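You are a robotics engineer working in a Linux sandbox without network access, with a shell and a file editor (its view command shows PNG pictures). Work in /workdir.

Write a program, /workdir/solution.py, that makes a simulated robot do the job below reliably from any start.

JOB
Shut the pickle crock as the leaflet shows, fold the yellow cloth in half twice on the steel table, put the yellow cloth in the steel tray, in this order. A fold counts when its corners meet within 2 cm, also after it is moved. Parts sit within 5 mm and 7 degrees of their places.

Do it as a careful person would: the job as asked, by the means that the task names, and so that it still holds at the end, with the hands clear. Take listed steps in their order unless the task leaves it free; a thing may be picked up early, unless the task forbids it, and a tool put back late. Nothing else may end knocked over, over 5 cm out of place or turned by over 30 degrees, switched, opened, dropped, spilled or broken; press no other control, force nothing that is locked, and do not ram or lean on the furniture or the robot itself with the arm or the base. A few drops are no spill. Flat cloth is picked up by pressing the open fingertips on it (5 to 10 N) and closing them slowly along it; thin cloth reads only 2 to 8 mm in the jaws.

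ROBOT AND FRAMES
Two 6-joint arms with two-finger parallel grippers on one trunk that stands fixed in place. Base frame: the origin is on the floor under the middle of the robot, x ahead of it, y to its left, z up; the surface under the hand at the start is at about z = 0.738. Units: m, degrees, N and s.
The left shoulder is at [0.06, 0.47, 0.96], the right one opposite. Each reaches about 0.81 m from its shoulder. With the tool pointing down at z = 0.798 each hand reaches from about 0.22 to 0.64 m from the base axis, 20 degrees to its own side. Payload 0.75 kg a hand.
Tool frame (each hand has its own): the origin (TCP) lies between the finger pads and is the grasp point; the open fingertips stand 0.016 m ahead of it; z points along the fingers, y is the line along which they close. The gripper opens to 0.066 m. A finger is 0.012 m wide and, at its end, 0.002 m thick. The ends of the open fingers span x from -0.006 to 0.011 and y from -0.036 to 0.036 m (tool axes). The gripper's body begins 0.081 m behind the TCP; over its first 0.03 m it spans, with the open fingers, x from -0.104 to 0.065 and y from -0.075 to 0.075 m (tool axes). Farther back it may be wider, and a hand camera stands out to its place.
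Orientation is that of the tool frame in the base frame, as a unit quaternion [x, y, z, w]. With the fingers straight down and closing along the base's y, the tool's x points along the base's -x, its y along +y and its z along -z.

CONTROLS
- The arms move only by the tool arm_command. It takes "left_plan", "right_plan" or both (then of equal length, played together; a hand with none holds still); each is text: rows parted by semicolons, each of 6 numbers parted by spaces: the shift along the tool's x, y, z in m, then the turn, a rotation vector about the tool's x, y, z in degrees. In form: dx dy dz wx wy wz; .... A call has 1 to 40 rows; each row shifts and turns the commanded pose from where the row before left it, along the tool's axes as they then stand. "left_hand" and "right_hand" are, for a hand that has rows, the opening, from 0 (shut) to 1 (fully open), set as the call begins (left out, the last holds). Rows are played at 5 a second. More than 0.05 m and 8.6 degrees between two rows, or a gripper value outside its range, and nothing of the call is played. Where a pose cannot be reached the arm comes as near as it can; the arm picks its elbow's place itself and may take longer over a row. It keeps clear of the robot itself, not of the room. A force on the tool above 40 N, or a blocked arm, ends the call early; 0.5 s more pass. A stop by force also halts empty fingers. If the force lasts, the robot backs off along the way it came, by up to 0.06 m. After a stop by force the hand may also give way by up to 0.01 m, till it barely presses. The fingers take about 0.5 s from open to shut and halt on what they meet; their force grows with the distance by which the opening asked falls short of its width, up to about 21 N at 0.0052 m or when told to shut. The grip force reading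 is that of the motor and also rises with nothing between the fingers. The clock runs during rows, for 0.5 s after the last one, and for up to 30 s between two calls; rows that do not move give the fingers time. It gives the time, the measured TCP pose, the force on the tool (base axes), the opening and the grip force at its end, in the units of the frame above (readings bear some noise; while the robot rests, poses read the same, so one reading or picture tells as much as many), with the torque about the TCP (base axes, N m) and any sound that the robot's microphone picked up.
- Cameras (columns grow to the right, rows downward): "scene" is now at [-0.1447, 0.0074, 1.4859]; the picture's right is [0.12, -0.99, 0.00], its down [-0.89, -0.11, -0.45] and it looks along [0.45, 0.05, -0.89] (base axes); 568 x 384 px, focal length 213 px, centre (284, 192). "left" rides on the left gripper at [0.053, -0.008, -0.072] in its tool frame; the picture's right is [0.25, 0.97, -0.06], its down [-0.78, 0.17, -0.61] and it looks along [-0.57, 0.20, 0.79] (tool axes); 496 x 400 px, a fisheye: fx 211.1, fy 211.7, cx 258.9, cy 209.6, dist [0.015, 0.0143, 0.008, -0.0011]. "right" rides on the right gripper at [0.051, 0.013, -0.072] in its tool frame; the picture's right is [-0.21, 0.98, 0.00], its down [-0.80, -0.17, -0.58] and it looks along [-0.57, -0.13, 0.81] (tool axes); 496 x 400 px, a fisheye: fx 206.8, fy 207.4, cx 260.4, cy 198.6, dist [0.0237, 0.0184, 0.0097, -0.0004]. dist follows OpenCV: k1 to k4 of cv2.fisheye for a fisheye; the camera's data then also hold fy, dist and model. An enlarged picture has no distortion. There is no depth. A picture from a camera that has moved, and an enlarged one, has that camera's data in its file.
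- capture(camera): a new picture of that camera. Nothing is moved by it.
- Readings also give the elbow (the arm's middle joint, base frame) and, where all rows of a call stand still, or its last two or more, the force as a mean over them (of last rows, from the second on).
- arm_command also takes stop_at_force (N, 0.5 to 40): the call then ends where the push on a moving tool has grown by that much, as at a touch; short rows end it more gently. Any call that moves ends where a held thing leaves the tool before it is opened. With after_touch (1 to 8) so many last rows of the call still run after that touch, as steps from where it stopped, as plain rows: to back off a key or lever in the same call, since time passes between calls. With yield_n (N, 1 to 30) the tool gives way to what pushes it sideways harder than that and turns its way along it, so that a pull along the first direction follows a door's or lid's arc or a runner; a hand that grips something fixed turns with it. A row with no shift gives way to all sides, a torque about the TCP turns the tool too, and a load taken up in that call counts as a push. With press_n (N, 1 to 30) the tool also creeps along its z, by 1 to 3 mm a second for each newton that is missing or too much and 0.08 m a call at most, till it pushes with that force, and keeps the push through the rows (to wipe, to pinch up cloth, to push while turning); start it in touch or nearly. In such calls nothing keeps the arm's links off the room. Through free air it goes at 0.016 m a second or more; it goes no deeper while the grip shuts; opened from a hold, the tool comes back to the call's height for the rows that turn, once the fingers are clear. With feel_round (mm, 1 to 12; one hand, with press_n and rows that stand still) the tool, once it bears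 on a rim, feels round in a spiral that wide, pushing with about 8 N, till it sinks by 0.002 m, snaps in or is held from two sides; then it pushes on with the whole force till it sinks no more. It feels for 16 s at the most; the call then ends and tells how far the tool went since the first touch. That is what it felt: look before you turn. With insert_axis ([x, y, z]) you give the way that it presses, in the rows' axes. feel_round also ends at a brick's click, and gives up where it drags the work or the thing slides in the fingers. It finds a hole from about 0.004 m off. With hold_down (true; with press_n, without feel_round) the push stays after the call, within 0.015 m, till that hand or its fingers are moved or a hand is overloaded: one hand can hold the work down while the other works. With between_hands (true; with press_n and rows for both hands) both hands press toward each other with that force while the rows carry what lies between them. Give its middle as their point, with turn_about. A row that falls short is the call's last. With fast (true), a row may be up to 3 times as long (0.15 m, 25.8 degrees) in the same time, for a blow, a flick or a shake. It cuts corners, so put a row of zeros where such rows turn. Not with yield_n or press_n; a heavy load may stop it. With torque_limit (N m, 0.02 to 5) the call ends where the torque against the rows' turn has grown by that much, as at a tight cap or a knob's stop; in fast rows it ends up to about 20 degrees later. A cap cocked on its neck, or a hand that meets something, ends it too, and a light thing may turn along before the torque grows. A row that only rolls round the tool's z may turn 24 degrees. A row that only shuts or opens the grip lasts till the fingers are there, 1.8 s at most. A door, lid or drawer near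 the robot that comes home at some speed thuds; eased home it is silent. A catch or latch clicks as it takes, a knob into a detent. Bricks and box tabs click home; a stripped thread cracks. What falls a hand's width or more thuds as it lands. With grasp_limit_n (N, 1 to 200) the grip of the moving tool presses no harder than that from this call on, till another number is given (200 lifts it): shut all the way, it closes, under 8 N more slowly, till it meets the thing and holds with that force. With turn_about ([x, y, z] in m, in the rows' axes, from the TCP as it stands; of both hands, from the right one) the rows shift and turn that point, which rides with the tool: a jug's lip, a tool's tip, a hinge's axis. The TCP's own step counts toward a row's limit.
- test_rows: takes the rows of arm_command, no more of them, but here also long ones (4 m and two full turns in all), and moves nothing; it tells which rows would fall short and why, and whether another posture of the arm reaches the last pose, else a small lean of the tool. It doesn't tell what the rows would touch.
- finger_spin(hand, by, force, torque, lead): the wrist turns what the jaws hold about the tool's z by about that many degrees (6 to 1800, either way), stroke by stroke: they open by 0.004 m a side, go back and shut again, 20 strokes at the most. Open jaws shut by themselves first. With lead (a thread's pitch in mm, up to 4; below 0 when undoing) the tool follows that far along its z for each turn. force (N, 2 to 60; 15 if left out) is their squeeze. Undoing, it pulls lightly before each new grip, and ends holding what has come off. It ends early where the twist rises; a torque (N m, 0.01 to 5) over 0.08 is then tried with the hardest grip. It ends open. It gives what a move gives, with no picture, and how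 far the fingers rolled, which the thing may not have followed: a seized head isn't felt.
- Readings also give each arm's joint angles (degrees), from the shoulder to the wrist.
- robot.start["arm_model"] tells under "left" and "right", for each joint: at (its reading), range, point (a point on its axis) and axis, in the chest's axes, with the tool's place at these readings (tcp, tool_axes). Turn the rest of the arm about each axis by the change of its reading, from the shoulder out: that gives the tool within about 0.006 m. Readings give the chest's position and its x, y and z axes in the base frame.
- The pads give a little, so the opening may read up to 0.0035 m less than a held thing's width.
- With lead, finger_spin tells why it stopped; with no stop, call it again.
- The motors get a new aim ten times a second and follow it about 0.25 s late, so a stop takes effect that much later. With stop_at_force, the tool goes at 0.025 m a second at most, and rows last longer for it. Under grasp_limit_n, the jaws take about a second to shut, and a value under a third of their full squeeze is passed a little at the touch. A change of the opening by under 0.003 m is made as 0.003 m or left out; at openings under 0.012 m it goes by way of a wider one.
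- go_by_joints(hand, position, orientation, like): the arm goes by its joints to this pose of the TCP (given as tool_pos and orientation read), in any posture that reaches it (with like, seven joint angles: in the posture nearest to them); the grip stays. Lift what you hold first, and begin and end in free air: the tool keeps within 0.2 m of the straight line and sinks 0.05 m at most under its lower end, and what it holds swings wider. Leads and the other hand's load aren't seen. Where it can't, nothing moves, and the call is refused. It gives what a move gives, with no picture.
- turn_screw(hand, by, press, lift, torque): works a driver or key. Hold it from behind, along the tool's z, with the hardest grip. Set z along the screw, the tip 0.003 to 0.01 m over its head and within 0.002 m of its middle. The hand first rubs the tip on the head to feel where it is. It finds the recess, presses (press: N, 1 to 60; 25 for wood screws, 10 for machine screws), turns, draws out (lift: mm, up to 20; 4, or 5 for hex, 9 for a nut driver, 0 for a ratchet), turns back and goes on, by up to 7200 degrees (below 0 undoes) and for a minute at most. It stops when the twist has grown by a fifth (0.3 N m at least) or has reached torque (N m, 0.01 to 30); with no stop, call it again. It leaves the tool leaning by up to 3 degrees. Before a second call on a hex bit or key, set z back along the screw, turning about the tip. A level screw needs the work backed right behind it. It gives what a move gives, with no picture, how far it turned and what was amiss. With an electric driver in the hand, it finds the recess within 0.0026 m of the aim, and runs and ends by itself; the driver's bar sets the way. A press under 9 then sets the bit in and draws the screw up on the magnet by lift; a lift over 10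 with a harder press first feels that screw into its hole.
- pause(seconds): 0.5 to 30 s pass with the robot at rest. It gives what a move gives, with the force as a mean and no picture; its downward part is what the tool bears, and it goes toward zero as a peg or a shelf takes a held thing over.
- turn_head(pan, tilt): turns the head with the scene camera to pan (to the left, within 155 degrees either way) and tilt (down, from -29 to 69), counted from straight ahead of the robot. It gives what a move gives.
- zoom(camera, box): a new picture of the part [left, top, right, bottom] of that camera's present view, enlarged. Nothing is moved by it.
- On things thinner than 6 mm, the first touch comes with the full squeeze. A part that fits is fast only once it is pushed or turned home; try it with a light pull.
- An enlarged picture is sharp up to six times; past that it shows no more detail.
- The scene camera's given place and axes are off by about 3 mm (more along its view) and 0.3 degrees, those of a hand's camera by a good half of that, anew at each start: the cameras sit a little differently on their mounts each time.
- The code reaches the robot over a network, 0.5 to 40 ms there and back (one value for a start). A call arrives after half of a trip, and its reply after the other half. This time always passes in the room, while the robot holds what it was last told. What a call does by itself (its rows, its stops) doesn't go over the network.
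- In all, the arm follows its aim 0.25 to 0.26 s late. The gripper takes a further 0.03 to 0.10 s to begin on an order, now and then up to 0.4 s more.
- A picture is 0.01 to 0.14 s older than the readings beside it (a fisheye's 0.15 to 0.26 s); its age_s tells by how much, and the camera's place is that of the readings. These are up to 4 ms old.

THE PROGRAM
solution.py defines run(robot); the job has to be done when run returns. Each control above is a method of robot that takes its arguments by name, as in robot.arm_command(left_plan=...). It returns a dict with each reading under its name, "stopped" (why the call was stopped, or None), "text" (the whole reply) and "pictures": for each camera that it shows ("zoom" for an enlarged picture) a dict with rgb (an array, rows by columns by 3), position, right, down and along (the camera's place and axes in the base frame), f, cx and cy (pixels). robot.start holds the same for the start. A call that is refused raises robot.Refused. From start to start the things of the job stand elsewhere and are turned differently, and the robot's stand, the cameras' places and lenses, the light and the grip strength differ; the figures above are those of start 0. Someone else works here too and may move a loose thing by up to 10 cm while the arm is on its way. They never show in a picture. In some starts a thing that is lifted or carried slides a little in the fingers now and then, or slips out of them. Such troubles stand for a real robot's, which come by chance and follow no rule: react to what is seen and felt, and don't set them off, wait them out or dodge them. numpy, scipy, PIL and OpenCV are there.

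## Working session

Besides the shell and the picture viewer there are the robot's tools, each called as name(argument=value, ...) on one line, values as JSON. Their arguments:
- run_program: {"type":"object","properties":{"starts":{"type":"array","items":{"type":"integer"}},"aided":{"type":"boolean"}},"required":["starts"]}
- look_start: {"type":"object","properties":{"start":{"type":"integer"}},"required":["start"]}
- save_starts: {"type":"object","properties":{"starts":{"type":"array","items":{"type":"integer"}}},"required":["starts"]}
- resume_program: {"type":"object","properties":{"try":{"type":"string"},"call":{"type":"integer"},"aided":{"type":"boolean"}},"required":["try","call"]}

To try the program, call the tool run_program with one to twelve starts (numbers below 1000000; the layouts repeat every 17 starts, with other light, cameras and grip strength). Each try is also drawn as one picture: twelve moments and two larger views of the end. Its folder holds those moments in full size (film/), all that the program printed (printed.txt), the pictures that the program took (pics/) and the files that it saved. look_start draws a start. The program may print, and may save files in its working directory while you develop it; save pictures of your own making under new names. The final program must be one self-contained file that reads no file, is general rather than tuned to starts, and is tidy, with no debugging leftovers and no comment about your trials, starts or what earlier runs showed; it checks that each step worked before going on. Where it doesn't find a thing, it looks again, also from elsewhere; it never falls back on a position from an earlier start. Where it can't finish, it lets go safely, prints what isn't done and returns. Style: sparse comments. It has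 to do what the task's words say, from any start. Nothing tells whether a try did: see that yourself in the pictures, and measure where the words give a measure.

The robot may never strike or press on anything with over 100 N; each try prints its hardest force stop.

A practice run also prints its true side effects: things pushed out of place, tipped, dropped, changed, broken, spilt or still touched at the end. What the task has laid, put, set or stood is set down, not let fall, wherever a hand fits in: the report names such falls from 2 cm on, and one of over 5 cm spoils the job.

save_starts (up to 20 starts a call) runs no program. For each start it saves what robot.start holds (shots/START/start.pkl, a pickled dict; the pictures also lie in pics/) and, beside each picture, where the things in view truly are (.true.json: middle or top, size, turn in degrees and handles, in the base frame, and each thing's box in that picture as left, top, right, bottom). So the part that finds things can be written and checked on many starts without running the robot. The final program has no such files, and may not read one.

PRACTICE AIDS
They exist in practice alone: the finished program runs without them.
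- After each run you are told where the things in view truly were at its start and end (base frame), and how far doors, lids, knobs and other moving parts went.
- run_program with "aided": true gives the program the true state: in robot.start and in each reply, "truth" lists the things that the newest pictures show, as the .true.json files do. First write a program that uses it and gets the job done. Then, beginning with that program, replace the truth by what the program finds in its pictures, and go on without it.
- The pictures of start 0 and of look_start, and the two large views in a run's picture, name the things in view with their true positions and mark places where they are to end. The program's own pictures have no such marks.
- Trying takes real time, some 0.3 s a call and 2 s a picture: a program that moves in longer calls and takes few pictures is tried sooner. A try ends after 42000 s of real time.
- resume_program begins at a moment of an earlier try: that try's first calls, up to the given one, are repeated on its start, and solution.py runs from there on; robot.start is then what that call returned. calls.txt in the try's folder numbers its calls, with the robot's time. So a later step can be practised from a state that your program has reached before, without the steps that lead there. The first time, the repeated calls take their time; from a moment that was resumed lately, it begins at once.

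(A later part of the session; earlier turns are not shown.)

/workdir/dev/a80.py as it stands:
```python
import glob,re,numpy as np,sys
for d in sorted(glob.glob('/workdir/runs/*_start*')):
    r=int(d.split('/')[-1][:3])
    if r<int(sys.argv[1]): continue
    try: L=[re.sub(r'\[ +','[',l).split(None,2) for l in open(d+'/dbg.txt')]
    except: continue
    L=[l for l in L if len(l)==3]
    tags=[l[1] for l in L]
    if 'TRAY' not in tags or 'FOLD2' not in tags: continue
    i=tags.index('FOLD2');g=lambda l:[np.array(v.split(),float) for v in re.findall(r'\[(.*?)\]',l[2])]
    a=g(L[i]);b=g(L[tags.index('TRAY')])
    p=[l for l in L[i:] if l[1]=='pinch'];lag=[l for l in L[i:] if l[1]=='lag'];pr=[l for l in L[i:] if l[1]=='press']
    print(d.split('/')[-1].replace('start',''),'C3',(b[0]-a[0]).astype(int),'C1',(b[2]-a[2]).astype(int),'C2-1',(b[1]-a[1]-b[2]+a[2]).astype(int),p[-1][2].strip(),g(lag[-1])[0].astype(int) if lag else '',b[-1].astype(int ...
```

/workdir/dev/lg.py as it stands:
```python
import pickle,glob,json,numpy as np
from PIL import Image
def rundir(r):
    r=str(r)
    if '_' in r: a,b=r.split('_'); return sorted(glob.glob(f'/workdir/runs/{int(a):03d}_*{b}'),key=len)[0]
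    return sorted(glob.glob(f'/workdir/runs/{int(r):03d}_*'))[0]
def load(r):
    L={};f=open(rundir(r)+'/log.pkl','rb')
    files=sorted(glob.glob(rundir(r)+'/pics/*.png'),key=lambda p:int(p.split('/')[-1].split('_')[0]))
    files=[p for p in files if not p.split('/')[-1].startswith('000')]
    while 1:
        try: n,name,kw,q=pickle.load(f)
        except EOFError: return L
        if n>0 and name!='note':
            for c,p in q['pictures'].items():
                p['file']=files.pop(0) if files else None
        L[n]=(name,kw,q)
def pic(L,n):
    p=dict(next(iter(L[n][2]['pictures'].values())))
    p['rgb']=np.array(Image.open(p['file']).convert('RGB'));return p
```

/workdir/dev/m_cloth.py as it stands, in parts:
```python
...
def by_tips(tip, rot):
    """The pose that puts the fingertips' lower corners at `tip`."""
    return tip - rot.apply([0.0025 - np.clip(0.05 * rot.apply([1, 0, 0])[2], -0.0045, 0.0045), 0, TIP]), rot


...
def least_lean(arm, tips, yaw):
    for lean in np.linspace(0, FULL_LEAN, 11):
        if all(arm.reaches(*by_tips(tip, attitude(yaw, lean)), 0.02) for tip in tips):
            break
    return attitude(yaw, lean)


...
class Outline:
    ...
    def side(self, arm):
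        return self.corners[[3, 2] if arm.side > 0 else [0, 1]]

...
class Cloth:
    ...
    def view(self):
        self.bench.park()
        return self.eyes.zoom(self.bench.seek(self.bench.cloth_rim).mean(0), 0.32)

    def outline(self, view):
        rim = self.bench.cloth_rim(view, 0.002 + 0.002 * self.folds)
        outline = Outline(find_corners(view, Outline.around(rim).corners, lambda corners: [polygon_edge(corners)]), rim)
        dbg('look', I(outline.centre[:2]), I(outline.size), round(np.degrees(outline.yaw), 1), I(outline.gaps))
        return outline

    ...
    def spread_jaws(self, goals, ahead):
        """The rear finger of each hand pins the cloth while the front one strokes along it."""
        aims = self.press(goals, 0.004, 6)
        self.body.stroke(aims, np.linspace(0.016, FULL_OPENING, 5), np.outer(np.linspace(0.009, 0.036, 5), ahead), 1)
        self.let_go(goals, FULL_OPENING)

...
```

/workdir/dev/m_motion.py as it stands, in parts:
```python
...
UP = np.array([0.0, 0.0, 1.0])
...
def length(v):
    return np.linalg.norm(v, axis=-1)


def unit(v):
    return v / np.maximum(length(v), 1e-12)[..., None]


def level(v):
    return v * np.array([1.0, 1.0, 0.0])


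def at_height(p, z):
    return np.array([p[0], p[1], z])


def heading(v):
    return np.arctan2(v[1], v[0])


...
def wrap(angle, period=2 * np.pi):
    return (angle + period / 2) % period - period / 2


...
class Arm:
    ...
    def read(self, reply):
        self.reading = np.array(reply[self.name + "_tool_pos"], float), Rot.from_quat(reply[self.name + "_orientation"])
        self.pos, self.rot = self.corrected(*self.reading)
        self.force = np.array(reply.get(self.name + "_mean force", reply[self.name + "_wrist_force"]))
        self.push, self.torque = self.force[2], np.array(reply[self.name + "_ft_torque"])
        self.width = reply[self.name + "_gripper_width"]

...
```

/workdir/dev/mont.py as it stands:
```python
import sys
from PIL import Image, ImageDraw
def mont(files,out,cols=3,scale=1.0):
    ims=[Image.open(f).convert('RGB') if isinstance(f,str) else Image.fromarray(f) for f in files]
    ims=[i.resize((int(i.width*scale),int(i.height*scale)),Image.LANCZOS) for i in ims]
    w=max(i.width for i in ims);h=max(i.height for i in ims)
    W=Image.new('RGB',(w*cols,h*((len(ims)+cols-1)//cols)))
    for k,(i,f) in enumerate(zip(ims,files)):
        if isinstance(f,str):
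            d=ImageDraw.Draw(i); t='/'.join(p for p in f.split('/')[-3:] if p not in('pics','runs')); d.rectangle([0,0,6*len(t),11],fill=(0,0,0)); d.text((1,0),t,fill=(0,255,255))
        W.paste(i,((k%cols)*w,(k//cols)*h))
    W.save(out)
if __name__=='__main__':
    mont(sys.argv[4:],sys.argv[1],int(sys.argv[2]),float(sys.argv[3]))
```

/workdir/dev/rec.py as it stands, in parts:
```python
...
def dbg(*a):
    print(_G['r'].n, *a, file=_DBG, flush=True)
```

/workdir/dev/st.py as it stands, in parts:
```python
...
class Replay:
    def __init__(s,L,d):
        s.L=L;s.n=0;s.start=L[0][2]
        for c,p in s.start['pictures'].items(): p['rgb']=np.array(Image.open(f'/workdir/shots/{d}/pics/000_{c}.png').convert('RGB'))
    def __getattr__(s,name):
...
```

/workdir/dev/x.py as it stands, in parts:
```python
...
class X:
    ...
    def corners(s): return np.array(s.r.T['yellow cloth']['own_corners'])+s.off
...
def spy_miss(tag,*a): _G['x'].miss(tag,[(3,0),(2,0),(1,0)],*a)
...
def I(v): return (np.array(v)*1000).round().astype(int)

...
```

run_program(starts=[102,112,113,114,115,116,117,118,122,123,124,125], aided=true)

```text
start 102: the program ran to its end; ended at 540 s after 362 calls; force stops 0; side effects: none; picture: runs/112_start102/film.png
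truly, at the start (base frame, m): wooden disc middle [0.398, 0.345, 0.767], turned -89.0 degrees; stone ring middle [0.528, 0.217, 0.755], turned -78.0 degrees; stone ring middle [0.599, 0.233, 0.752], turned -84.0 degrees; crock lid middle [0.32, 0.242, 0.767], turned -89.0 degrees; yellow cloth middle [0.428, -0.04, 0.739], its own corners [[0.29, 0.163, 0.739], [0.27, -0.233, 0.743], [0.568, -0.244, 0.739], [0.584, 0.153, 0.739]], 100% lying open; steel table top [0.585, -0.041, 0.738], turned -89.0 degrees; cloth tray top [0.464, -0.397, 0.742], turned -103.0 degrees; crock work board middle [0.423, 0.291, 0.742], turned -89.0 degrees; pickle crock middle [0.525, 0.335, 0.796], turned -89.0 degrees
truly, at the end (base frame, m): crock lid middle [0.525, 0.335, 0.859], turned -63.0 degrees; yellow cloth middle [0.471, -0.399, 0.749], its own corners [[0.575, -0.349, 0.745], [0.581, -0.351, 0.754], [0.577, -0.362, 0.758], [0.576, -0.351, 0.743]], 25% lying open; steel table top [0.585, -0.041, 0.738], turned -89.0 degrees; cloth tray top [0.464, -0.397, 0.742], turned -103.0 degrees; steel tray middle [0.464, -0.397, 0.749], turned -103.0 degrees; pickle crock middle [0.525, 0.335, 0.796], turned -89.0 degrees; crock work board middle [0.423, 0.291, 0.742], turned -89.0 degrees

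start 112: the program ran to its end; ended at 512 s after 340 calls; force stops 0; side effects: none; picture: runs/112_start112/film.png
truly, at the start (base frame, m): wooden disc middle [0.352, 0.491, 0.768], turned -148.0 degrees; stone ring middle [0.457, 0.341, 0.756], turned -83.0 degrees; stone ring middle [0.591, 0.335, 0.755], turned -127.0 degrees; crock lid middle [0.313, 0.35, 0.768], turned -83.0 degrees; yellow cloth middle [0.447, 0.067, 0.74], its own corners [[0.281, 0.248, 0.74], [0.319, -0.146, 0.744], [0.615, -0.114, 0.74], [0.574, 0.281, 0.741]], 100% lying open; steel table top [0.603, 0.094, 0.74], turned -83.0 degrees; cloth tray top [0.457, -0.294, 0.743], turned -89.0 degrees; pickle crock middle [0.508, 0.462, 0.797], turned -83.0 degrees; crock work board middle [0.411, 0.408, 0.743], turned -83.0 degrees; steel tray middle [0.457, -0.294, 0.75], turned -89.0 degrees
truly, at the end (base frame, m): crock lid middle [0.508, 0.462, 0.86], turned -59.0 degrees; yellow cloth middle [0.456, -0.286, 0.75], its own corners [[0.543, -0.213, 0.746], [0.556, -0.211, 0.751], [0.549, -0.237, 0.753], [0.544, -0.213, 0.744]], 25% lying open; steel table top [0.603, 0.094, 0.74], turned -83.0 degrees; cloth tray top [0.457, -0.294, 0.743], turned -89.0 degrees; pickle crock middle [0.508, 0.462, 0.797], turned -83.0 degrees; crock work board middle [0.411, 0.408, 0.743], turned -83.0 degrees; steel tray middle [0.457, -0.294, 0.75], turned -89.0 degrees

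start 113: the program ran to its end; ended at 608 s after 397 calls; force stops 0; side effects: none; picture: runs/112_start113/film.png
truly, at the start (base frame, m): wooden disc middle [0.419, 0.402, 0.776], turned -52.0 degrees; stone ring middle [0.464, 0.202, 0.764], turned -52.0 degrees; stone ring middle [0.698, 0.21, 0.756], turned 47.0 degrees; crock lid middle [0.37, 0.258, 0.776], turned -94.0 degrees; yellow cloth middle [0.448, -0.043, 0.749], its own corners [[0.315, 0.164, 0.749], [0.285, -0.232, 0.752], [0.582, -0.251, 0.749], [0.609, 0.146, 0.749]], 100% lying open; steel table top [0.607, -0.048, 0.748], turned -94.0 degrees; cloth tray top [0.466, -0.378, 0.752], turned -105.0 degrees; crock work board middle [0.477, 0.297, 0.752], turned -94.0 degrees; steel tray middle [0.466, -0.378, 0.759], turned -105.0 degrees; pickle crock middle [0.583, 0.332, 0.805], turned -94.0 degrees
truly, at the end (base frame, m): crock lid middle [0.583, 0.33, 0.868], turned -73.0 degrees; yellow cloth middle [0.471, -0.389, 0.757], its own corners [[0.574, -0.334, 0.754], [0.58, -0.334, 0.761], [0.564, -0.341, 0.759], [0.576, -0.337, 0.753]], 25% lying open; steel table top [0.607, -0.048, 0.748], turned -94.0 degrees; cloth tray top [0.466, -0.378, 0.752], turned -105.0 degrees; steel tray middle [0.466, -0.378, 0.759], turned -105.0 degrees; crock work board middle [0.477, 0.297, 0.752], turned -94.0 degrees; pickle crock middle [0.583, 0.332, 0.805], turned -94.0 degrees
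Trying again: stopped in row 5 (left hand): the held thing left the tool; the commanded pose is now the measured one

start 114: the program ran to its end; ended at 588 s after 395 calls; force stops 0; side effects: none; picture: runs/112_start114/film.png
truly, at the start (base frame, m): wooden disc middle [0.475, 0.447, 0.778], turned -96.0 degrees; stone ring middle [0.501, 0.3, 0.766], turned -44.0 degrees; stone ring middle [0.732, 0.301, 0.758], turned 173.0 degrees; crock lid middle [0.385, 0.355, 0.778], turned -96.0 degrees; yellow cloth middle [0.446, 0.055, 0.75], its own corners [[0.313, 0.261, 0.75], [0.285, -0.135, 0.754], [0.582, -0.153, 0.75], [0.607, 0.244, 0.751]], 100% lying open; steel table top [0.61, 0.04, 0.75], turned -96.0 degrees; cloth tray top [0.449, -0.284, 0.754], turned -106.0 degrees; crock work board middle [0.493, 0.39, 0.754], turned -96.0 degrees; pickle crock middle [0.6, 0.421, 0.807], turned -96.0 degrees; steel tray middle [0.449, -0.284, 0.761], turned -106.0 degrees
truly, at the end (base frame, m): crock lid middle [0.6, 0.421, 0.87], turned -82.0 degrees; yellow cloth middle [0.44, -0.288, 0.759], its own corners [[0.543, -0.241, 0.756], [0.552, -0.245, 0.765], [0.539, -0.251, 0.762], [0.544, -0.241, 0.754]], 23% lying open; steel table top [0.61, 0.04, 0.75], turned -96.0 degrees; cloth tray top [0.449, -0.284, 0.754], turned -106.0 degrees; crock work board middle [0.493, 0.39, 0.754], turned -96.0 degrees; pickle crock middle [0.6, 0.421, 0.807], turned -96.0 degrees; steel tray middle [0.449, -0.284, 0.761], turned -106.0 degrees

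start 115: the program ran to its end; ended at 569 s after 375 calls; force stops 0; side effects: none; picture: runs/112_start115/film.png
truly, at the start (base frame, m): wooden disc middle [0.327, 0.364, 0.776], turned 174.0 degrees; stone ring middle [0.47, 0.175, 0.764], turned 171.0 degrees; stone ring middle [0.6, 0.15, 0.756], turned -88.0 degrees; crock lid middle [0.292, 0.224, 0.776], turned -88.0 degrees; yellow cloth middle [0.404, -0.069, 0.748], its own corners [[0.25, 0.122, 0.748], [0.263, -0.275, 0.752], [0.561, -0.261, 0.748], [0.544, 0.136, 0.748]], 100% lying open; steel table top [0.562, -0.053, 0.747], turned -88.0 degrees; cloth tray top [0.453, -0.405, 0.751], turned -96.0 degrees; crock work board middle [0.394, 0.275, 0.751], turned -88.0 degrees; pickle crock middle [0.495, 0.322, 0.805], turned -88.0 degrees; steel tray middle [0.453, -0.405, 0.758], turned -96.0 degrees
truly, at the end (base frame, m): crock lid middle [0.494, 0.322, 0.868], turned -78.0 degrees; yellow cloth middle [0.453, -0.412, 0.757], its own corners [[0.555, -0.355, 0.754], [0.558, -0.355, 0.761], [0.549, -0.36, 0.766], [0.554, -0.356, 0.752]], 24% lying open; steel table top [0.562, -0.053, 0.747], turned -88.0 degrees; cloth tray top [0.453, -0.405, 0.751], turned -96.0 degrees; steel tray middle [0.453, -0.405, 0.758], turned -96.0 degrees; pickle crock middle [0.495, 0.322, 0.805], turned -88.0 degrees; crock work board middle [0.394, 0.275, 0.751], turned -88.0 degrees
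Trying again: the crock lid has moved

start 116: the program ran to its end; ended at 513 s after 349 calls; force stops 0; side effects: none; picture: runs/112_start116/film.png
truly, at the start (base frame, m): wooden disc middle [0.376, 0.424, 0.762], turned -57.0 degrees; stone ring middle [0.636, 0.227, 0.742], turned 176.0 degrees; stone ring middle [0.467, 0.24, 0.75], turned 176.0 degrees; crock lid middle [0.315, 0.282, 0.762], turned -93.0 degrees; yellow cloth middle [0.383, -0.01, 0.734], its own corners [[0.251, 0.197, 0.734], [0.22, -0.198, 0.738], [0.517, -0.218, 0.734], [0.545, 0.178, 0.735]], 100% lying open; steel table top [0.558, -0.02, 0.734], turned -93.0 degrees; cloth tray top [0.372, -0.345, 0.737], turned -84.0 degrees; crock work board middle [0.422, 0.323, 0.737], turned -93.0 degrees; pickle crock middle [0.527, 0.359, 0.791], turned -93.0 degrees; steel tray middle [0.372, -0.345, 0.744], turned -84.0 degrees; pickle crock leaflet middle [0.743, -0.065, 0.866], turned -84.0 degrees
truly, at the end (base frame, m): crock lid middle [0.527, 0.359, 0.854], turned -102.0 degrees; yellow cloth middle [0.359, -0.351, 0.743], its own corners [[0.444, -0.277, 0.74], [0.457, -0.276, 0.743], [0.449, -0.283, 0.745], [0.445, -0.278, 0.738]], 23% lying open; steel table top [0.558, -0.02, 0.734], turned -93.0 degrees; cloth tray top [0.372, -0.345, 0.737], turned -84.0 degrees; steel tray middle [0.372, -0.345, 0.744], turned -84.0 degrees; pickle crock middle [0.526, 0.359, 0.791], turned -94.0 degrees; crock work board middle [0.422, 0.323, 0.737], turned -93.0 degrees
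Trying again: the crock lid has moved

start 117: the program ran to its end; ended at 589 s after 386 calls; force stops 0; side effects: none; picture: runs/112_start117/film.png
truly, at the start (base frame, m): wooden disc middle [0.378, 0.405, 0.765], turned -88.0 degrees; stone ring middle [0.437, 0.264, 0.753], turned -109.0 degrees; stone ring middle [0.518, 0.269, 0.753], turned -73.0 degrees; crock lid middle [0.302, 0.3, 0.765], turned -88.0 degrees; yellow cloth middle [0.397, 0.006, 0.737], its own corners [[0.24, 0.195, 0.737], [0.259, -0.201, 0.741], [0.556, -0.184, 0.737], [0.534, 0.214, 0.738]], 100% lying open; steel table top [0.572, 0.022, 0.736], turned -88.0 degrees; cloth tray top [0.424, -0.313, 0.74], turned -85.0 degrees; pickle crock middle [0.505, 0.396, 0.794], turned -88.0 degrees; crock work board middle [0.404, 0.351, 0.74], turned -88.0 degrees; steel tray middle [0.424, -0.313, 0.747], turned -85.0 degrees; pickle crock leaflet middle [0.732, -0.032, 0.869], turned -85.0 degrees
truly, at the end (base frame, m): crock lid middle [0.505, 0.397, 0.857], turned -61.0 degrees; yellow cloth middle [0.437, -0.32, 0.748], its own corners [[0.519, -0.234, 0.743], [0.519, -0.236, 0.753], [0.518, -0.252, 0.759], [0.52, -0.236, 0.741]], 25% lying open; steel table top [0.572, 0.022, 0.736], turned -88.0 degrees; cloth tray top [0.424, -0.313, 0.74], turned -85.0 degrees; pickle crock middle [0.506, 0.396, 0.794], turned -88.0 degrees; crock work board middle [0.404, 0.351, 0.74], turned -88.0 degrees; steel tray middle [0.424, -0.313, 0.747], turned -85.0 degrees

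start 118: the program ran to its end; ended at 657 s after 409 calls; force stops 0; side effects: none; picture: runs/112_start118/film.png
truly, at the start (base frame, m): wooden disc middle [0.464, 0.429, 0.771], turned -78.0 degrees; stone ring middle [0.56, 0.26, 0.759], turned -91.0 degrees; stone ring middle [0.733, 0.344, 0.751], turned -164.0 degrees; crock lid middle [0.418, 0.288, 0.771], turned -91.0 degrees; yellow cloth middle [0.513, -0.01, 0.743], its own corners [[0.376, 0.194, 0.743], [0.355, -0.202, 0.747], [0.653, -0.215, 0.743], [0.67, 0.183, 0.744]], 100% lying open; steel table top [0.671, -0.006, 0.743], turned -91.0 degrees; cloth tray top [0.503, -0.324, 0.747], turned -89.0 degrees; crock work board middle [0.523, 0.333, 0.747], turned -91.0 degrees; pickle crock middle [0.627, 0.372, 0.8], turned -91.0 degrees; steel tray middle [0.503, -0.324, 0.754], turned -89.0 degrees
truly, at the end (base frame, m): crock lid middle [0.618, 0.371, 0.863], turned -76.0 degrees; yellow cloth middle [0.51, -0.327, 0.753], its own corners [[0.596, -0.249, 0.749], [0.603, -0.25, 0.753], [0.596, -0.258, 0.755], [0.597, -0.251, 0.747]], 23% lying open; steel table top [0.671, -0.006, 0.743], turned -91.0 degrees; cloth tray top [0.503, -0.324, 0.747], turned -89.0 degrees; steel tray middle [0.503, -0.324, 0.754], turned -89.0 degrees; crock work board middle [0.523, 0.333, 0.747], turned -91.0 degrees; pickle crock middle [0.617, 0.371, 0.8], turned -89.0 degrees
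Trying again: the hand cannot get at the stone ring
Trying again: the hand cannot get at the stone ring
Trying again: the hand cannot get at the stone ring
Trying again: the hand cannot get at the stone ring

start 122: the program ran to its end; ended at 421 s after 280 calls; force stops 0; side effects: drying cloth is still touched; picture: runs/112_start122/film.png
truly, at the start (base frame, m): wooden disc middle [0.399, 0.475, 0.763], turned 176.0 degrees; stone ring middle [0.506, 0.306, 0.751], turned -91.0 degrees; stone ring middle [0.57, 0.29, 0.751], turned -165.0 degrees; crock lid middle [0.355, 0.323, 0.763], turned -85.0 degrees; yellow cloth middle [0.515, 0.042, 0.735], its own corners [[0.351, 0.224, 0.735], [0.387, -0.171, 0.739], [0.683, -0.141, 0.735], [0.644, 0.254, 0.736]], 100% lying open; steel table top [0.637, 0.058, 0.735], turned -85.0 degrees; cloth tray top [0.548, -0.275, 0.739], turned -81.0 degrees; crock work board middle [0.454, 0.379, 0.739], turned -85.0 degrees; pickle crock middle [0.553, 0.429, 0.792], turned -85.0 degrees; steel tray middle [0.548, -0.275, 0.746], turned -81.0 degrees
truly, at the end (base frame, m): crock lid middle [0.553, 0.429, 0.855], turned -63.0 degrees; yellow cloth middle [0.444, 0.065, 0.74], its own corners [[0.546, 0.111, 0.737], [0.559, 0.114, 0.741], [0.553, 0.11, 0.747], [0.547, 0.106, 0.735]], 26% lying open; steel table top [0.637, 0.058, 0.735], turned -85.0 degrees; cloth tray top [0.548, -0.275, 0.739], turned -81.0 degrees; steel tray middle [0.548, -0.275, 0.746], turned -81.0 degrees; crock work board middle [0.454, 0.379, 0.739], turned -85.0 degrees; pickle crock middle [0.553, 0.429, 0.792], turned -85.0 degrees; pickle crock leaflet middle [0.848, 0.08, 0.867], turned -78.0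 degrees

start 123: the program ran to its end; ended at 608 s after 399 calls; force stops 0; side effects: none; picture: runs/112_start123/film.png
truly, at the start (base frame, m): wooden disc middle [0.449, 0.383, 0.765], turned -85.0 degrees; stone ring middle [0.465, 0.249, 0.753], turned 122.0 degrees; stone ring middle [0.652, 0.248, 0.751], turned 105.0 degrees; crock lid middle [0.379, 0.274, 0.765], turned -85.0 degrees; yellow cloth middle [0.555, -0.011, 0.737], its own corners [[0.394, 0.175, 0.737], [0.422, -0.221, 0.741], [0.719, -0.196, 0.737], [0.687, 0.2, 0.737]], 100% lying open; steel table top [0.664, 0.012, 0.736], turned -85.0 degrees; cloth tray top [0.581, -0.352, 0.74], turned -100.0 degrees; pickle crock middle [0.576, 0.382, 0.794], turned -85.0 degrees; crock work board middle [0.478, 0.33, 0.74], turned -85.0 degrees; steel tray middle [0.581, -0.352, 0.747], turned -100.0 degrees
truly, at the end (base frame, m): crock lid middle [0.577, 0.382, 0.857], turned -59.0 degrees; yellow cloth middle [0.568, -0.35, 0.747], its own corners [[0.663, -0.3, 0.743], [0.681, -0.307, 0.741], [0.676, -0.32, 0.749], [0.667, -0.288, 0.741]], 25% lying open; steel table top [0.664, 0.012, 0.736], turned -85.0 degrees; cloth tray top [0.581, -0.352, 0.74], turned -100.0 degrees; pickle crock middle [0.577, 0.382, 0.794], turned -85.0 degrees; crock work board middle [0.478, 0.33, 0.74], turned -85.0 degrees; steel tray middle [0.581, -0.352, 0.747], turned -100.0 degrees
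Trying again: stopped in row 5 (left hand): the held thing left the tool; the commanded pose is now the measured one

start 124: the program ran to its end; ended at 684 s after 483 calls; force stops 0; side effects: none; picture: runs/112_start124/film.png
truly, at the start (base frame, m): wooden disc middle [0.353, 0.369, 0.775], turned -75.0 degrees; stone ring middle [0.469, 0.216, 0.763], turned -86.0 degrees; stone ring middle [0.568, 0.213, 0.763], turned -21.0 degrees; crock lid middle [0.326, 0.231, 0.775], turned -86.0 degrees; yellow cloth middle [0.465, -0.062, 0.747], its own corners [[0.312, 0.13, 0.747], [0.324, -0.267, 0.751], [0.622, -0.254, 0.747], [0.606, 0.143, 0.748]], 100% lying open; steel table top [0.605, -0.038, 0.746], turned -86.0 degrees; cloth tray top [0.458, -0.4, 0.75], turned -92.0 degrees; crock work board middle [0.426, 0.285, 0.75], turned -86.0 degrees; pickle crock middle [0.526, 0.334, 0.804], turned -86.0 degrees; pickle crock leaflet middle [0.733, -0.114, 0.879], turned -83.0 degrees; steel tray middle [0.458, -0.4, 0.757], turned -92.0 degrees
truly, at the end (base frame, m): crock lid middle [0.526, 0.334, 0.867], turned -59.0 degrees; yellow cloth middle [0.467, -0.42, 0.757], its own corners [[0.568, -0.354, 0.753], [0.562, -0.353, 0.763], [0.551, -0.352, 0.764], [0.569, -0.354, 0.751]], 26% lying open; steel table top [0.605, -0.038, 0.746], turned -86.0 degrees; cloth tray top [0.458, -0.4, 0.75], turned -92.0 degrees; steel tray middle [0.458, -0.4, 0.757], turned -92.0 degrees; pickle crock middle [0.526, 0.334, 0.804], turned -86.0 degrees; crock work board middle [0.426, 0.285, 0.75], turned -86.0 degrees
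Trying again: the lower layer is not in the fingers

start 125: the program ran to its end; ended at 586 s after 383 calls; force stops 0; side effects: none; picture: runs/112_start125/film.png
truly, at the start (base frame, m): wooden disc middle [0.354, 0.387, 0.771], turned -78.0 degrees; stone ring middle [0.524, 0.215, 0.76], turned -93.0 degrees; stone ring middle [0.597, 0.225, 0.76], turned -164.0 degrees; crock lid middle [0.369, 0.231, 0.772], turned -84.0 degrees; yellow cloth middle [0.543, -0.055, 0.744], its own corners [[0.38, 0.129, 0.744], [0.412, -0.267, 0.748], [0.709, -0.238, 0.744], [0.676, 0.15, 0.744]], 100% lying open; steel table top [0.655, -0.031, 0.743], turned -84.0 degrees; cloth tray top [0.577, -0.367, 0.747], turned -89.0 degrees; crock work board middle [0.468, 0.288, 0.747], turned -84.0 degrees; pickle crock middle [0.566, 0.339, 0.801], turned -84.0 degrees
truly, at the end (base frame, m): crock lid middle [0.566, 0.341, 0.864], turned -61.0 degrees; yellow cloth middle [0.565, -0.374, 0.753], its own corners [[0.657, -0.305, 0.75], [0.655, -0.3, 0.755], [0.651, -0.304, 0.756], [0.65, -0.297, 0.748]], 23% lying open; steel table top [0.655, -0.031, 0.743], turned -84.0 degrees; cloth tray top [0.577, -0.367, 0.747], turned -89.0 degrees; pickle crock middle [0.566, 0.34, 0.801], turned -84.0 degrees; crock work board middle [0.468, 0.288, 0.747], turned -84.0 degrees; steel tray middle [0.577, -0.367, 0.754], turned -89.0 degrees
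Trying again: the stone ring has moved
Trying again: stopped in row 5 (left hand): the held thing left the tool; the commanded pose is now the measured one
```

```bash
cd /workdir/dev; ./d4 112; grep -h aside ../runs/112_*/dbg.txt
```

```text
102 L0 [3.8 10.3] T[-37 -20 20] |302 [1 -3] [4 -5] [6 2] z13 =13 [3.8] |362 [1 -2] [2 -13] [6 -2] z20 =19
112 L10 [3.1 6.1] T[-35 -21 20] |281 [0 -5] [0 -4] [13 3] z11 =17 [4.3] |340 [1 0] [6 -24] [13 2] z14 =27
113 L11 [2.4 4.] T[-34 -17 18] |317 [3 -5] [-20 -10] [4 5] z6 =29 [6.4] |397 [2 -3] [-10 -7] [6 0] z11 =18
114 L12 J6.6 J10.3 [3.3 4.4] T[-30 -24 19] |335 [2 -6] [2 -9] [10 2] z8 =14 [6.6] |395 [1 0] [-4 -10] [9 -4] z12 =15
115 L13 [4.2 3.6] T[-41 -28 21] |299 [1 -3] [-2 -5] [6 -1] z15 =14 [6.] |375 [-1 -1] [-6 -5] [3 0] z19 =15
116 L14 [4.2 4.6] T[-35 -18 21] |290 [2 -5] [6 -1] [12 1] z7 =12 [6.8] |349 [1 -1] [5 -6] [13 1] z12 =13
117 L15 [4.5 5.6] T[-37 -27 19] |312 [1 -5] [-4 -8] [0 1] z18 =18 [7.8] |386 [1 -2] [-1 -18] [0 -2] z23 =24
118 L16 [4.3 4.] T[-34 -24 18] |346 [3 -4] [3 -4] [8 0] z9 =9 [4.] |409 [1 -2] [0 -9] [7 -1] z12 =11
122 L3 [3.2 4.1] T[-42 -16 18] |271 [1 -5] [6 -1] [13 3] z12 =16 ! < run:1491 Setback('a pose is out of reach')
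123 L4 [3.2 4.] T[-34 -23 24] |330 [3 -1] [13 -7] [19 2] z9 =19 [4.6] |399 [4 12] [13 -20] [18 -7] z13 =34
124 L5 J6.5 J7.1 [1.9 4.4] !the lower layer is not in the fingers J8.7 J9.9 J10.4 J10.9 J11.1 [11.1 3.7] T[-41 -29 18] |415 [1 0] [-17 -4] [-5 -1] z12 =21 [7.1] |483 [1 0] [-17 2] [-6 1] z18 =22
125 L6 [3.9 4.8] T[-38 -13 20] |314 [-1 -6] [-7 8] [0 4] z7 =16 [4.8] |383 [-7 8] [-6 1] [-2 5] z13 =11
99 aside [ 8  1 19] 0.4 -0.7 [0]
95 aside [10 -1 22] 0.52 -0.7 [19 13 67 43]
96 aside [15  1 19] 0.74 -0.7 [19 13 82 38]
130 aside [ 7  0 20] 0.52 -0.7 [15  9 54 53]
97 aside [12  0 22] 0.59 -0.7 [19 13 77 45]
104 aside [ 8 -2 21] 0.4 -0.7 [17 11 69 49]
```

```bash
cd /workdir/dev && tail -12 ../runs/112_start122/dbg.txt | cut -c1-330; echo; grep -E "find|measure|SETBACK|aside" ../runs/112_start118/dbg.txt | cut -c1-120 | sed -n 8,40p; for s in 102 112 117 123; do tail -9 ../runs/112_start$s/dbg.txt | grep -E "slid|grasp|TRAY|lag|pinch" | cut -c1-120; done
```

```text
220 seen [ 0 -5] 1
222 seen [2 0] 1
225 over 0 T [-42 -16  18] [ 2 -4  1] [-45  -1  21] [-54   3  22]
233 swept 1 T [-19  -9  54] [ 2 -5  0] [-10  -4  18] [ 5  4 18]
250 iron [ 2 -4] [ 5 -2] [11  4] [ 2 11 16  0] 0.26 max 12 16 2
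270 look [442  65] [195 153] -14.3 [ 2 11  2  4]
271 state [539 114   2] [ 1 -5  0] [ 6 -1 12] [13  3  6] 2
271 FOLD2 [ 1 -5] [ 6 -1] [13  3] [ 2  6 12  0] 0.26 max 14 16
276 out 350 0.78
276 look [442  65] [195 153] -14.2 [ 2 11  2  4]
280 STOP ['right hand out of reach, approached as far as the arm can: row 2 (row 2: joint 2 at its end (1 is at the shoulder); short by 0.003 m and 1.0 degrees)']
280 send:202 < bear_down:1139 < press:1113 < slide_packet:1397 < put_in_tray:1434 < main:1514 < run:1491 Setback('a pose is out of reach')

71 measure rock [-1  1 -3] tilt [0.1 0.1] 0 0.94
91 find ring [729 343]
93 measure ring [-3  0 -7] tilt [-0. -0.] 0 0.97
93 SETBACK the hand cannot get at the stone ring
95 find ring [729 343]
97 measure ring [-1 -1 -5] tilt [-0.  0.] 0 0.95
97 SETBACK the hand cannot get at the stone ring
99 find ring [729 343]
101 measure ring [-1 -1 -5] tilt [-0. -0.] 0 0.95
103 measure rock [-1  1 -3] tilt [0. 0.] 0 0.83
110 SETBACK the hand cannot get at the stone ring
114 find ring [725 343]
116 measure ring [-3  0 -7] tilt [-0.  0.] 0 0.93
116 SETBACK the hand cannot get at the stone ring
118 find ring [725 343]
120 measure ring [-1 -1 -4] tilt [-0.  0.] 0 0.97
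122 measure ring [-1 -1 -6] tilt [-0.1  0. ] 0 0.9
130 find rock [547 379]
130 aside [ 7  0 20] 0.52 -0.7 [15  9 54 53]
145 measure ring [ 1  1 -2] tilt [-0. -0.] 0 0.87
147 measure ring [ 2  2 -2] tilt [0. 0.] 0 0.9
157 measure rock [ 0  0 -2] tilt [0.1 0.1] 0 0.84
170 find  lid [419 291]
172 measure  lid [ 0  1 -1] tilt [ 0. -0.] 0 0.95
174 measure  lid [ 0  0 -1] tilt [ 0. -0.] 0 0.95
183 measure rock [ 0  0 -2] tilt [0. 0.] 0 0.72
322 slid [ 1 -2] [ 3 -5] [7 1] [ 3 11 14  1] 0.26 max 7 13 [-3  8] 1
351 pinch [3.8] [12]
352 grasp [ 608 -141    3] [ 1 -2  1] [ -1 -11  13] [6 0 9]
354 lag [-2  4 -3]
362 TRAY [ 1 -2] [  2 -13] [ 6 -2] [ 7 16 20  5] 0.25 max 13 19 [ 7 -2] 0
302 slid [ 1 -5] [ 1 -5] [12  4] [ 2  9 11  1] 0.26 max 14 16 [-9 14] 1
329 pinch [4.3] [9]
330 grasp [515   5   2] [ 1 -5  1] [ -5 -17   7] [12  4  9]
332 lag [-3  4 -6]
340 TRAY [1 0] [  6 -24] [13  2] [ 7 12 14  5] 0.25 max 27 27 [-1  8] 0
336 slid [ 0 -4] [-5 -7] [-1  1] [ 3 12 18  1] 0.26 max 9 18 [-5 12] 1
375 pinch [7.8] [10]
376 grasp [479 -20   3] [ 1 -5  1] [ -7 -13  17] [-1  0 11]
378 lag [-1  3 -4]
386 TRAY [ 1 -2] [ -1 -18] [ 0 -2] [ 7 17 23  5] 0.25 max 18 24 [13 -7] 0
358 slid [ 2 -2] [12 -8] [19 -1] [2 1 9 1] 0.27 max 19 19 [-9  8] 1
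388 pinch [4.6] [7]
389 grasp [ 684 -107    3] [ 2 -2  1] [  6 -12   9] [15 -6  1]
391 lag [ -3   4 -14]
399 TRAY [ 4 12] [ 13 -20] [18 -7] [ 7  5 13  5] 0.25 max 33 34 [-13   2] 0
```

```bash
cd /workdir/dev && cat cr.py | head -20; python - <<'EOF'
from lg import *
from mont import mont
F=[]
for s,ns in((112,(302,330,340)),(117,(336,376,386)),(123,(358,389,399))):
    L=load(f'112_start{s}')
    ks=[k for k in range(ns[2]-5,ns[2]+1) if L[k][2]['pictures']];print(ks)
    k0=[k for k in range(ns[0]-5,ns[0]+1) if L[k][2]['pictures']]
    F+=[pic(L,k0[1])['rgb'][70:320,130:450],pic(L,ns[1])['rgb'][70:320,130:450],pic(L,ks[-1])['rgb'][70:320,130:450]]
mont(F,'/workdir/v/a.png',3,1.15)
L=load('112_start122');q=L[280][2];print(q['right_elbow'],q['right_tool_pos'],q['right_joint angles'],q['chest position'])
EOF
```

```text
import sys
from lg import *
cols,half,px=int(sys.argv[1]),float(sys.argv[2]),int(sys.argv[3]);I=[]
for a in sys.argv[4:]:
    r,ns=a.split(':');L=load(r);Z=[n for n in L if L[n][0]=='zoom']
    for n in ns.split(','):
        n=Z[int(n[1:])] if n[0]=='z' else int(n)
        p=L[n][2]['pictures']['zoom'];i=Image.open(p['file']).convert('RGB');w,h=i.size;k=half*w
        if L[n][1]['camera']!='scene': i=i.rotate(np.degrees(np.arctan2(p['right'][2],-p['down'][2])),Image.BICUBIC)
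        I.append(i.crop((int(w/2-k),int(h/2-k),int(w/2+k),int(h/2+k))).resize((px,px),Image.BICUBIC))
W=Image.new('RGB',(cols*(px+2),-(-len(I)//cols)*(px+2)))
for k,i in enumerate(I): W.paste(i,(k%cols*(px+2),k//cols*(px+2)))
W.save('/workdir/v/a.png')
[337, 338, 339, 340]
[383, 384, 385, 386]
[396, 397, 398, 399]
[0.2018, -0.2029, 1.0042] [0.4372, 0.0307, 0.756] [62.1, 70.5, 0.0, 34.3, -31.7, 69.7, 84.5] [-0.0001, -0.0001, 0.96]
```

View /workdir/v/a.png

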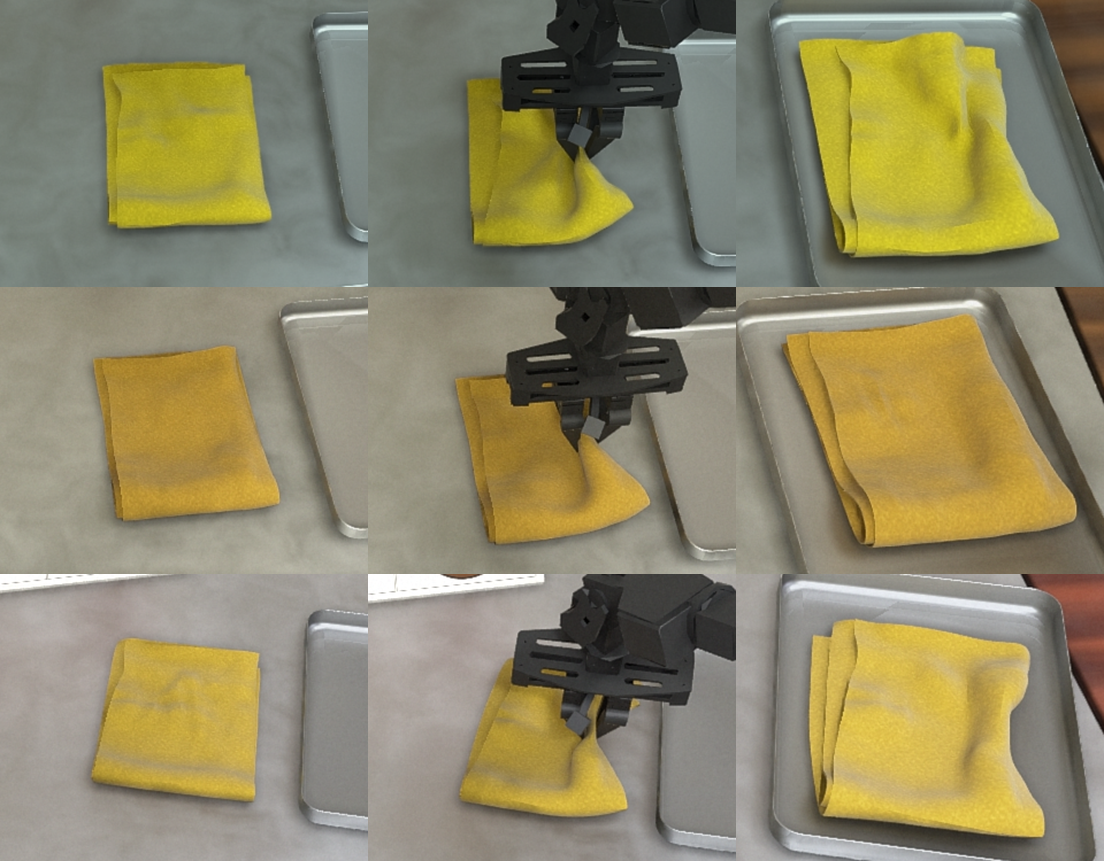

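```bash
cd /workdir/dev && cat > a93.py <<'EOF'
import sys,re
from lg import *
from scipy.spatial.transform import Rotation as Rot
np.set_printoptions(precision=1,suppress=True,linewidth=200)
def CC(q):
    t=[t for t in q.get('truth') or [] if t['name']=='yellow cloth']
    return np.array(t[0]['own_corners'])*1000 if t else None
def trace(r,full=True):
    t=open(rundir(r)+'/dbg.txt').read();n=int(re.findall(r'(\d+) pinch',t)[-1]);m=int(re.findall(r'(\d+) press',t)[-1]);L=load(r);out=[]
    def fing(q):
        R=Rot.from_quat(q['right_orientation']);w=q['right_gripper_width']/2
        return np.array([q['right_tool_pos']+R.apply([0,s*w,.016]) for s in(1,-1)])*1000
    c0,f0=CC(L[m][2]),fing(L[m][2])
    for k in range(m,n+7):
        if k not in L or L[k][0]!='arm_command': continue
        q=L[k][2];c=CC(q)
        if c is None: continue
        f=fing(q)-f0
        out.append([q['right_gripper_width']*1000,*f[:,1],*f[:,2],*(c-c0)[[3,0,1,2],1],q['right_wrist_force'][2],q['right_ft_torque'][0]*100])
    return np.array(out)
if __name__=='__main__':
  for r in sys.argv[1:]:
    print(r,'w, inner/outer y, z, C3 C0 C1 C2 y, Fz, Tx');print(trace(r).round().astype(int).T)
EOF
python a93.py 112_start112 112_start117 112_start115 112_start123; python a80.py 71 | grep ^071 | sed 's/\[ */[/g; s/  */ /g' | cut -d']' -f1-4
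```

```text
112_start112 w, inner/outer y, z, C3 C0 C1 C2 y, Fz, Tx
[[  66   66   61   55   47   44   38   31   27   22   16   13    6    4    4    4    4    4   40   40]
 [   0    0   -2   -3   -6   -7   -9  -12  -13  -16  -19  -20  -25  -26  -31  -32 -248 -248 -230 -242]
 [   0    0    3    7   12   15   18   23   25   28   31   33   35   35   31   29 -187 -186 -204 -216]
 [   0    0    0    0    0    0    0    0    0    0    0    0    1    0    7   13   20   19   19   80]
 [   0    0    0    0    0    0    0    1    1    1    1    1    2    2    9   14   21   21   21   82]
 [   0    0   -1   -2   -4   -6   -8  -10  -11   -9  -11  -12  -14  -15  -22  -26 -240 -239 -238 -238]
 [   0    0   -1   -2   -4   -6   -8  -10  -12   -9  -11  -12  -14  -15  -22  -26 -245 -244 -243 -243]
 [   0    0   -1   -2   -4   -5   -8  -10  -11   -8  -10  -11  -14  -15  -22  -26 -247 -247 -245 -245]
 [   0    0    0   -1   -3   -5   -7   -8   -9   -7   -9  -10  -24  -26  -34  -38 -265 -265 -262 -262]
 [  14   14   12   12   10   11   11   11   10   10   10   13    4   12   -1   -3   -3   -1   -1   -2]
 [  -3   -2   17   30   35   30   22   20   18   19   11   11    7    2    5    5    2   -7    1    2]]
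112_start117 w, inner/outer y, z, C3 C0 C1 C2 y, Fz, Tx
[[  66   66   62   53   49   43   37   32   27   20   15   10    9    9    8    8    8    8   40   40]
 [   0    0   -2   -4   -5   -8  -10  -12  -14  -16  -21  -24  -25  -25  -32  -32 -243 -242 -226 -239]
 [   0    0    2    9   11   15   18   22   25   29   29   31   31   31   26   25 -186 -185 -201 -214]
 [   0    0    0    0    0    0    0    0    0    0    0    0    0    0    5   12   18   18   19   81]
 [   0    0    0    1    0    1    1    1    1    2    2    2    3    3    8   14   21   21   21   83]
 [   0    0   -1   -3   -4   -6   -9  -11  -14  -14  -15  -17  -17  -17  -20  -21 -231 -229 -229 -229]
 [   0    0   -1   -3   -4   -6   -9  -11  -13  -14  -15  -17  -17  -17  -19  -20 -233 -232 -231 -231]
 [   0    0   -1   -3   -4   -6   -9  -11  -13  -13  -15  -17  -17  -17  -19  -21 -236 -234 -234 -234]
 [   0    0   -2   -4   -5   -7   -9  -11  -14  -14  -15  -17  -18  -18  -25  -26 -244 -242 -242 -242]
 [   9    9   11   10   11   10   10   11   12    5   11   14   12   12   -3   -3   -2    1    1   -3]
 [   9    8    7   29   24   24   20   25   25    6   16   11    8   10    8    4   -3    0   -2   -4]]
112_start115 w, inner/outer y, z, C3 C0 C1 C2 y, Fz, Tx
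[[  66   66   60   55   49   44   38   31   26   20   16   14    7    7    6    6    6    6   40   40]
 [   0    0   -4   -6   -8  -10  -12  -15  -17  -20  -22  -25  -28  -28  -31  -31 -245 -244 -228 -240]
 [   0    0    2    5    9   11   16   20   22   25   27   26   31   31   28   29 -185 -185 -202 -214]
 [   0    0    0    0    0    0    0    0    0    1    1    1    1    1    6   15   23   20   19   81]
 [   0    0    0    0    0    0    0    0    1    1    1    1    1    1    6   15   23   20   20   81]
 [   0    0   -4   -7   -9  -11  -12  -16  -22  -25  -25  -25  -24  -24  -27  -28 -239 -238 -237 -237]
 [   0    0   -4   -6   -9  -11  -12  -16  -21  -24  -25  -24  -24  -24  -27  -28 -242 -240 -239 -239]
 [   0    0   -4   -6   -9  -11  -12  -16  -21  -24  -25  -23  -22  -22  -25  -25 -239 -238 -237 -237]
 [   0    0   -4   -6   -8  -10  -11  -15  -19  -21  -21  -20  -19  -19  -22  -22 -241 -239 -239 -239]
 [  12   12   13   12   12   13   12   12   13   12   14    5   14   14   -2   -3   -1    1    2   -2]
 [  -7   -4   41   36   36   32   23   25   20   20   20   10    1   -2    2    6   -2   -5    3   -5]]
112_start123 w, inner/outer y, z, C3 C0 C1 C2 y, Fz, Tx
[[  66   66   61   55   50   42   37   31   28   23   16   13   10    5    5    5    5    5   40   40]
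 [   0    0   -3   -5   -8  -10  -12  -14  -16  -18  -21  -23  -25  -29  -31  -33 -246 -246 -228 -241]
 [   0    0    2    5    8   13   16   20   21   24   28   29   30   31   29   27 -186 -186 -203 -215]
 [   0    0    0   -1   -1   -1   -1   -1   -1   -1   -2   -2   -2   -2    4    7    9    9    9   65]
 [   0    0    0    0    1    1    1    2    2    3    3    3    3    4    9   12   14   14   13   68]
 [   0    0   -3   -7   -9  -11  -12  -15  -23  -25  -27  -27  -27  -29  -30  -34 -218 -218 -215 -215]
 [   0    0   -2   -6   -8  -10  -12  -14  -22  -24  -26  -26  -26  -28  -29  -33 -230 -230 -228 -228]
 [   0    0   -2   -7   -9  -10  -12  -14  -24  -26  -28  -28  -28  -31  -34  -38 -236 -236 -234 -234]
 [   0    0   -3   -7   -9  -11  -12  -14  -23  -25  -27  -27  -27  -31  -33  -37 -242 -242 -240 -240]
 [  12   12   13   15   13   13   13   14   15   16   14   14   17   16   -1   -3   -2   -3   -3   -3]
 [   9   14   35   44   30   24   30   25   21   20   16   11    4   -2   -4   -3   -6   -3   -4    2]]
071_35 C3 [-9 17] C1 [-1 0] C2-1 [5 -2] [5.3
071_36 C3 [-10 21] C1 [4 -6] C2-1 [-7 10] [7.
071_37 C3 [0 6] C1 [1 -10] C2-1 [3 -11] [6.6
071_38 C3 [-3 6] C1 [-2 -5] C2-1 [-2 0] [6.7
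071_39 C3 [-1 6] C1 [3 -2] C2-1 [7 -11] [6.
071_40 C3 [0 2] C1 [-1 -4] C2-1 [3 -8] [6.9
071_41 C3 [-3 2] C1 [0 -5] C2-1 [-2 -8] [6.1
071_42 C3 [-1 2] C1 [1 -4] C2-1 [-4 5] [6.
071_43 C3 [-2 6] C1 [3 -13] C2-1 [-4 -4] [4.9
071_44 C3 [-1 2] C1 [-2 -2] C2-1 [5 4] [4.1
071_45 C3 [-1 2] C1 [-1 -2] C2-1 [3 -3] [6.
```

```bash
cd /workdir/dev && sed -i "s#Image.open(f'/workdir/shots/{d}/pics/000_{c}.png')#Image.open(rundir(r)+f'/pics/000_{c}.png' if os.path.exists(rundir(r)+f'/pics/000_{c}.png') else f'/workdir/shots/{d}/pics/000_{c}.png')#" st.py; ls ../runs/112_start112/pics | head -4; ls ../shots | wc -l; cat > r34.py <<'EOF'
def main(x):
    c=x.c;c.folds=2;b=x.b;arm=b.right
    p=c.outline(c.view());spy_miss('TRAY')
    a=p.side(arm).mean(0)+0.012*p.aside+.015*p.ahead;e=p.corners[2]-.018*(p.aside+p.ahead);out=unit(level(e-a))
    yaw=wrap(heading(out)+np.pi/2,np.pi)
    for d in np.linspace(0,length(e-a)-.064,3):
        tip=at_height(a+d*out,x.z+.006)
        rot=least_lean(arm,[tip,e],yaw)
        c.spread_jaws({arm:by_tips(tip,Rot.from_rotvec(0.04*np.cross(out,UP))*rot)},out)
        spy_miss('sw',I(d))
    c.view();spy_miss('END')
EOF
```

```text
000_left.json
000_left.png
000_right.json
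000_right.png
77
```

save_starts(starts=[102,112,113,114,115,116,117,118,122,123,124,125])

```text
shots/102: start.pkl, pics/000_scene.true.json, pics/000_right.true.json, pics/000_left.true.json
shots/112: start.pkl, pics/000_scene.true.json, pics/000_right.true.json, pics/000_left.true.json
shots/113: start.pkl, pics/000_scene.true.json, pics/000_right.true.json, pics/000_left.true.json
shots/114: start.pkl, pics/000_scene.true.json, pics/000_right.true.json, pics/000_left.true.json
shots/115: start.pkl, pics/000_scene.true.json, pics/000_right.true.json, pics/000_left.true.json
shots/116: start.pkl, pics/000_scene.true.json, pics/000_right.true.json, pics/000_left.true.json
shots/117: start.pkl, pics/000_scene.true.json, pics/000_right.true.json, pics/000_left.true.json
shots/118: start.pkl, pics/000_scene.true.json, pics/000_right.true.json, pics/000_left.true.json
shots/122: start.pkl, pics/000_scene.true.json, pics/000_right.true.json, pics/000_left.true.json
shots/123: start.pkl, pics/000_scene.true.json, pics/000_right.true.json, pics/000_left.true.json
shots/124: start.pkl, pics/000_scene.true.json, pics/000_right.true.json, pics/000_left.true.json
shots/125: start.pkl, pics/000_scene.true.json, pics/000_right.true.json, pics/000_left.true.json
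```

```bash
cd /workdir/dev && python st.py 112 112:336,332 117:382,378 123:395,391 102:358,354 && ./mk r34.py && echo ok
```

```text
ok
```

resume_program(try="112_start112", call=336, aided=true)

```text
start 112: the program ran to its end; ended at 581 s after 51 calls; force stops 0; side effects: none; picture: runs/114_start112/film.png
truly, at the start (base frame, m): wooden disc middle [0.352, 0.491, 0.768], turned -148.0 degrees; stone ring middle [0.457, 0.341, 0.756], turned -83.0 degrees; stone ring middle [0.591, 0.335, 0.755], turned -127.0 degrees; crock lid middle [0.313, 0.35, 0.768], turned -83.0 degrees; yellow cloth middle [0.447, 0.067, 0.74], its own corners [[0.281, 0.248, 0.74], [0.319, -0.146, 0.744], [0.615, -0.114, 0.74], [0.574, 0.281, 0.741]], 100% lying open; steel table top [0.603, 0.094, 0.74], turned -83.0 degrees; cloth tray top [0.457, -0.294, 0.743], turned -89.0 degrees; pickle crock middle [0.508, 0.462, 0.797], turned -83.0 degrees; crock work board middle [0.411, 0.408, 0.743], turned -83.0 degrees; steel tray middle [0.457, -0.294, 0.75], turned -89.0 degrees
truly, at the end (base frame, m): crock lid middle [0.508, 0.462, 0.86], turned -59.0 degrees; yellow cloth middle [0.492, -0.238, 0.753], its own corners [[0.544, -0.189, 0.745], [0.557, -0.19, 0.748], [0.55, -0.196, 0.806], [0.544, -0.19, 0.744]], 19% lying open; steel table top [0.603, 0.094, 0.74], turned -83.0 degrees; cloth tray top [0.46, -0.29, 0.743], turned -89.0 degrees; pickle crock middle [0.508, 0.462, 0.797], turned -83.0 degrees; crock work board middle [0.411, 0.408, 0.743], turned -83.0 degrees; steel tray middle [0.46, -0.29, 0.75], turned -89.0 degrees
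```

resume_program(try="112_start117", call=382, aided=true)

```text
start 117: the program ran to its end; ended at 658 s after 51 calls; force stops 0; side effects: none; picture: runs/115_start117/film.png
truly, at the start (base frame, m): wooden disc middle [0.378, 0.405, 0.765], turned -88.0 degrees; stone ring middle [0.437, 0.264, 0.753], turned -109.0 degrees; stone ring middle [0.518, 0.269, 0.753], turned -73.0 degrees; crock lid middle [0.302, 0.3, 0.765], turned -88.0 degrees; yellow cloth middle [0.397, 0.006, 0.737], its own corners [[0.24, 0.195, 0.737], [0.259, -0.201, 0.741], [0.556, -0.184, 0.737], [0.534, 0.214, 0.738]], 100% lying open; steel table top [0.572, 0.022, 0.736], turned -88.0 degrees; cloth tray top [0.424, -0.313, 0.74], turned -85.0 degrees; pickle crock middle [0.505, 0.396, 0.794], turned -88.0 degrees; crock work board middle [0.404, 0.351, 0.74], turned -88.0 degrees; steel tray middle [0.424, -0.313, 0.747], turned -85.0 degrees; pickle crock leaflet middle [0.732, -0.032, 0.869], turned -85.0 degrees
truly, at the end (base frame, m): crock lid middle [0.505, 0.397, 0.857], turned -61.0 degrees; yellow cloth middle [0.45, -0.281, 0.748], its own corners [[0.529, -0.201, 0.742], [0.53, -0.201, 0.744], [0.518, -0.203, 0.778], [0.528, -0.204, 0.742]], 25% lying open; steel table top [0.572, 0.022, 0.736], turned -88.0 degrees; cloth tray top [0.424, -0.313, 0.74], turned -85.0 degrees; pickle crock middle [0.506, 0.396, 0.794], turned -88.0 degrees; crock work board middle [0.404, 0.351, 0.74], turned -88.0 degrees; steel tray middle [0.424, -0.313, 0.747], turned -85.0 degrees
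```

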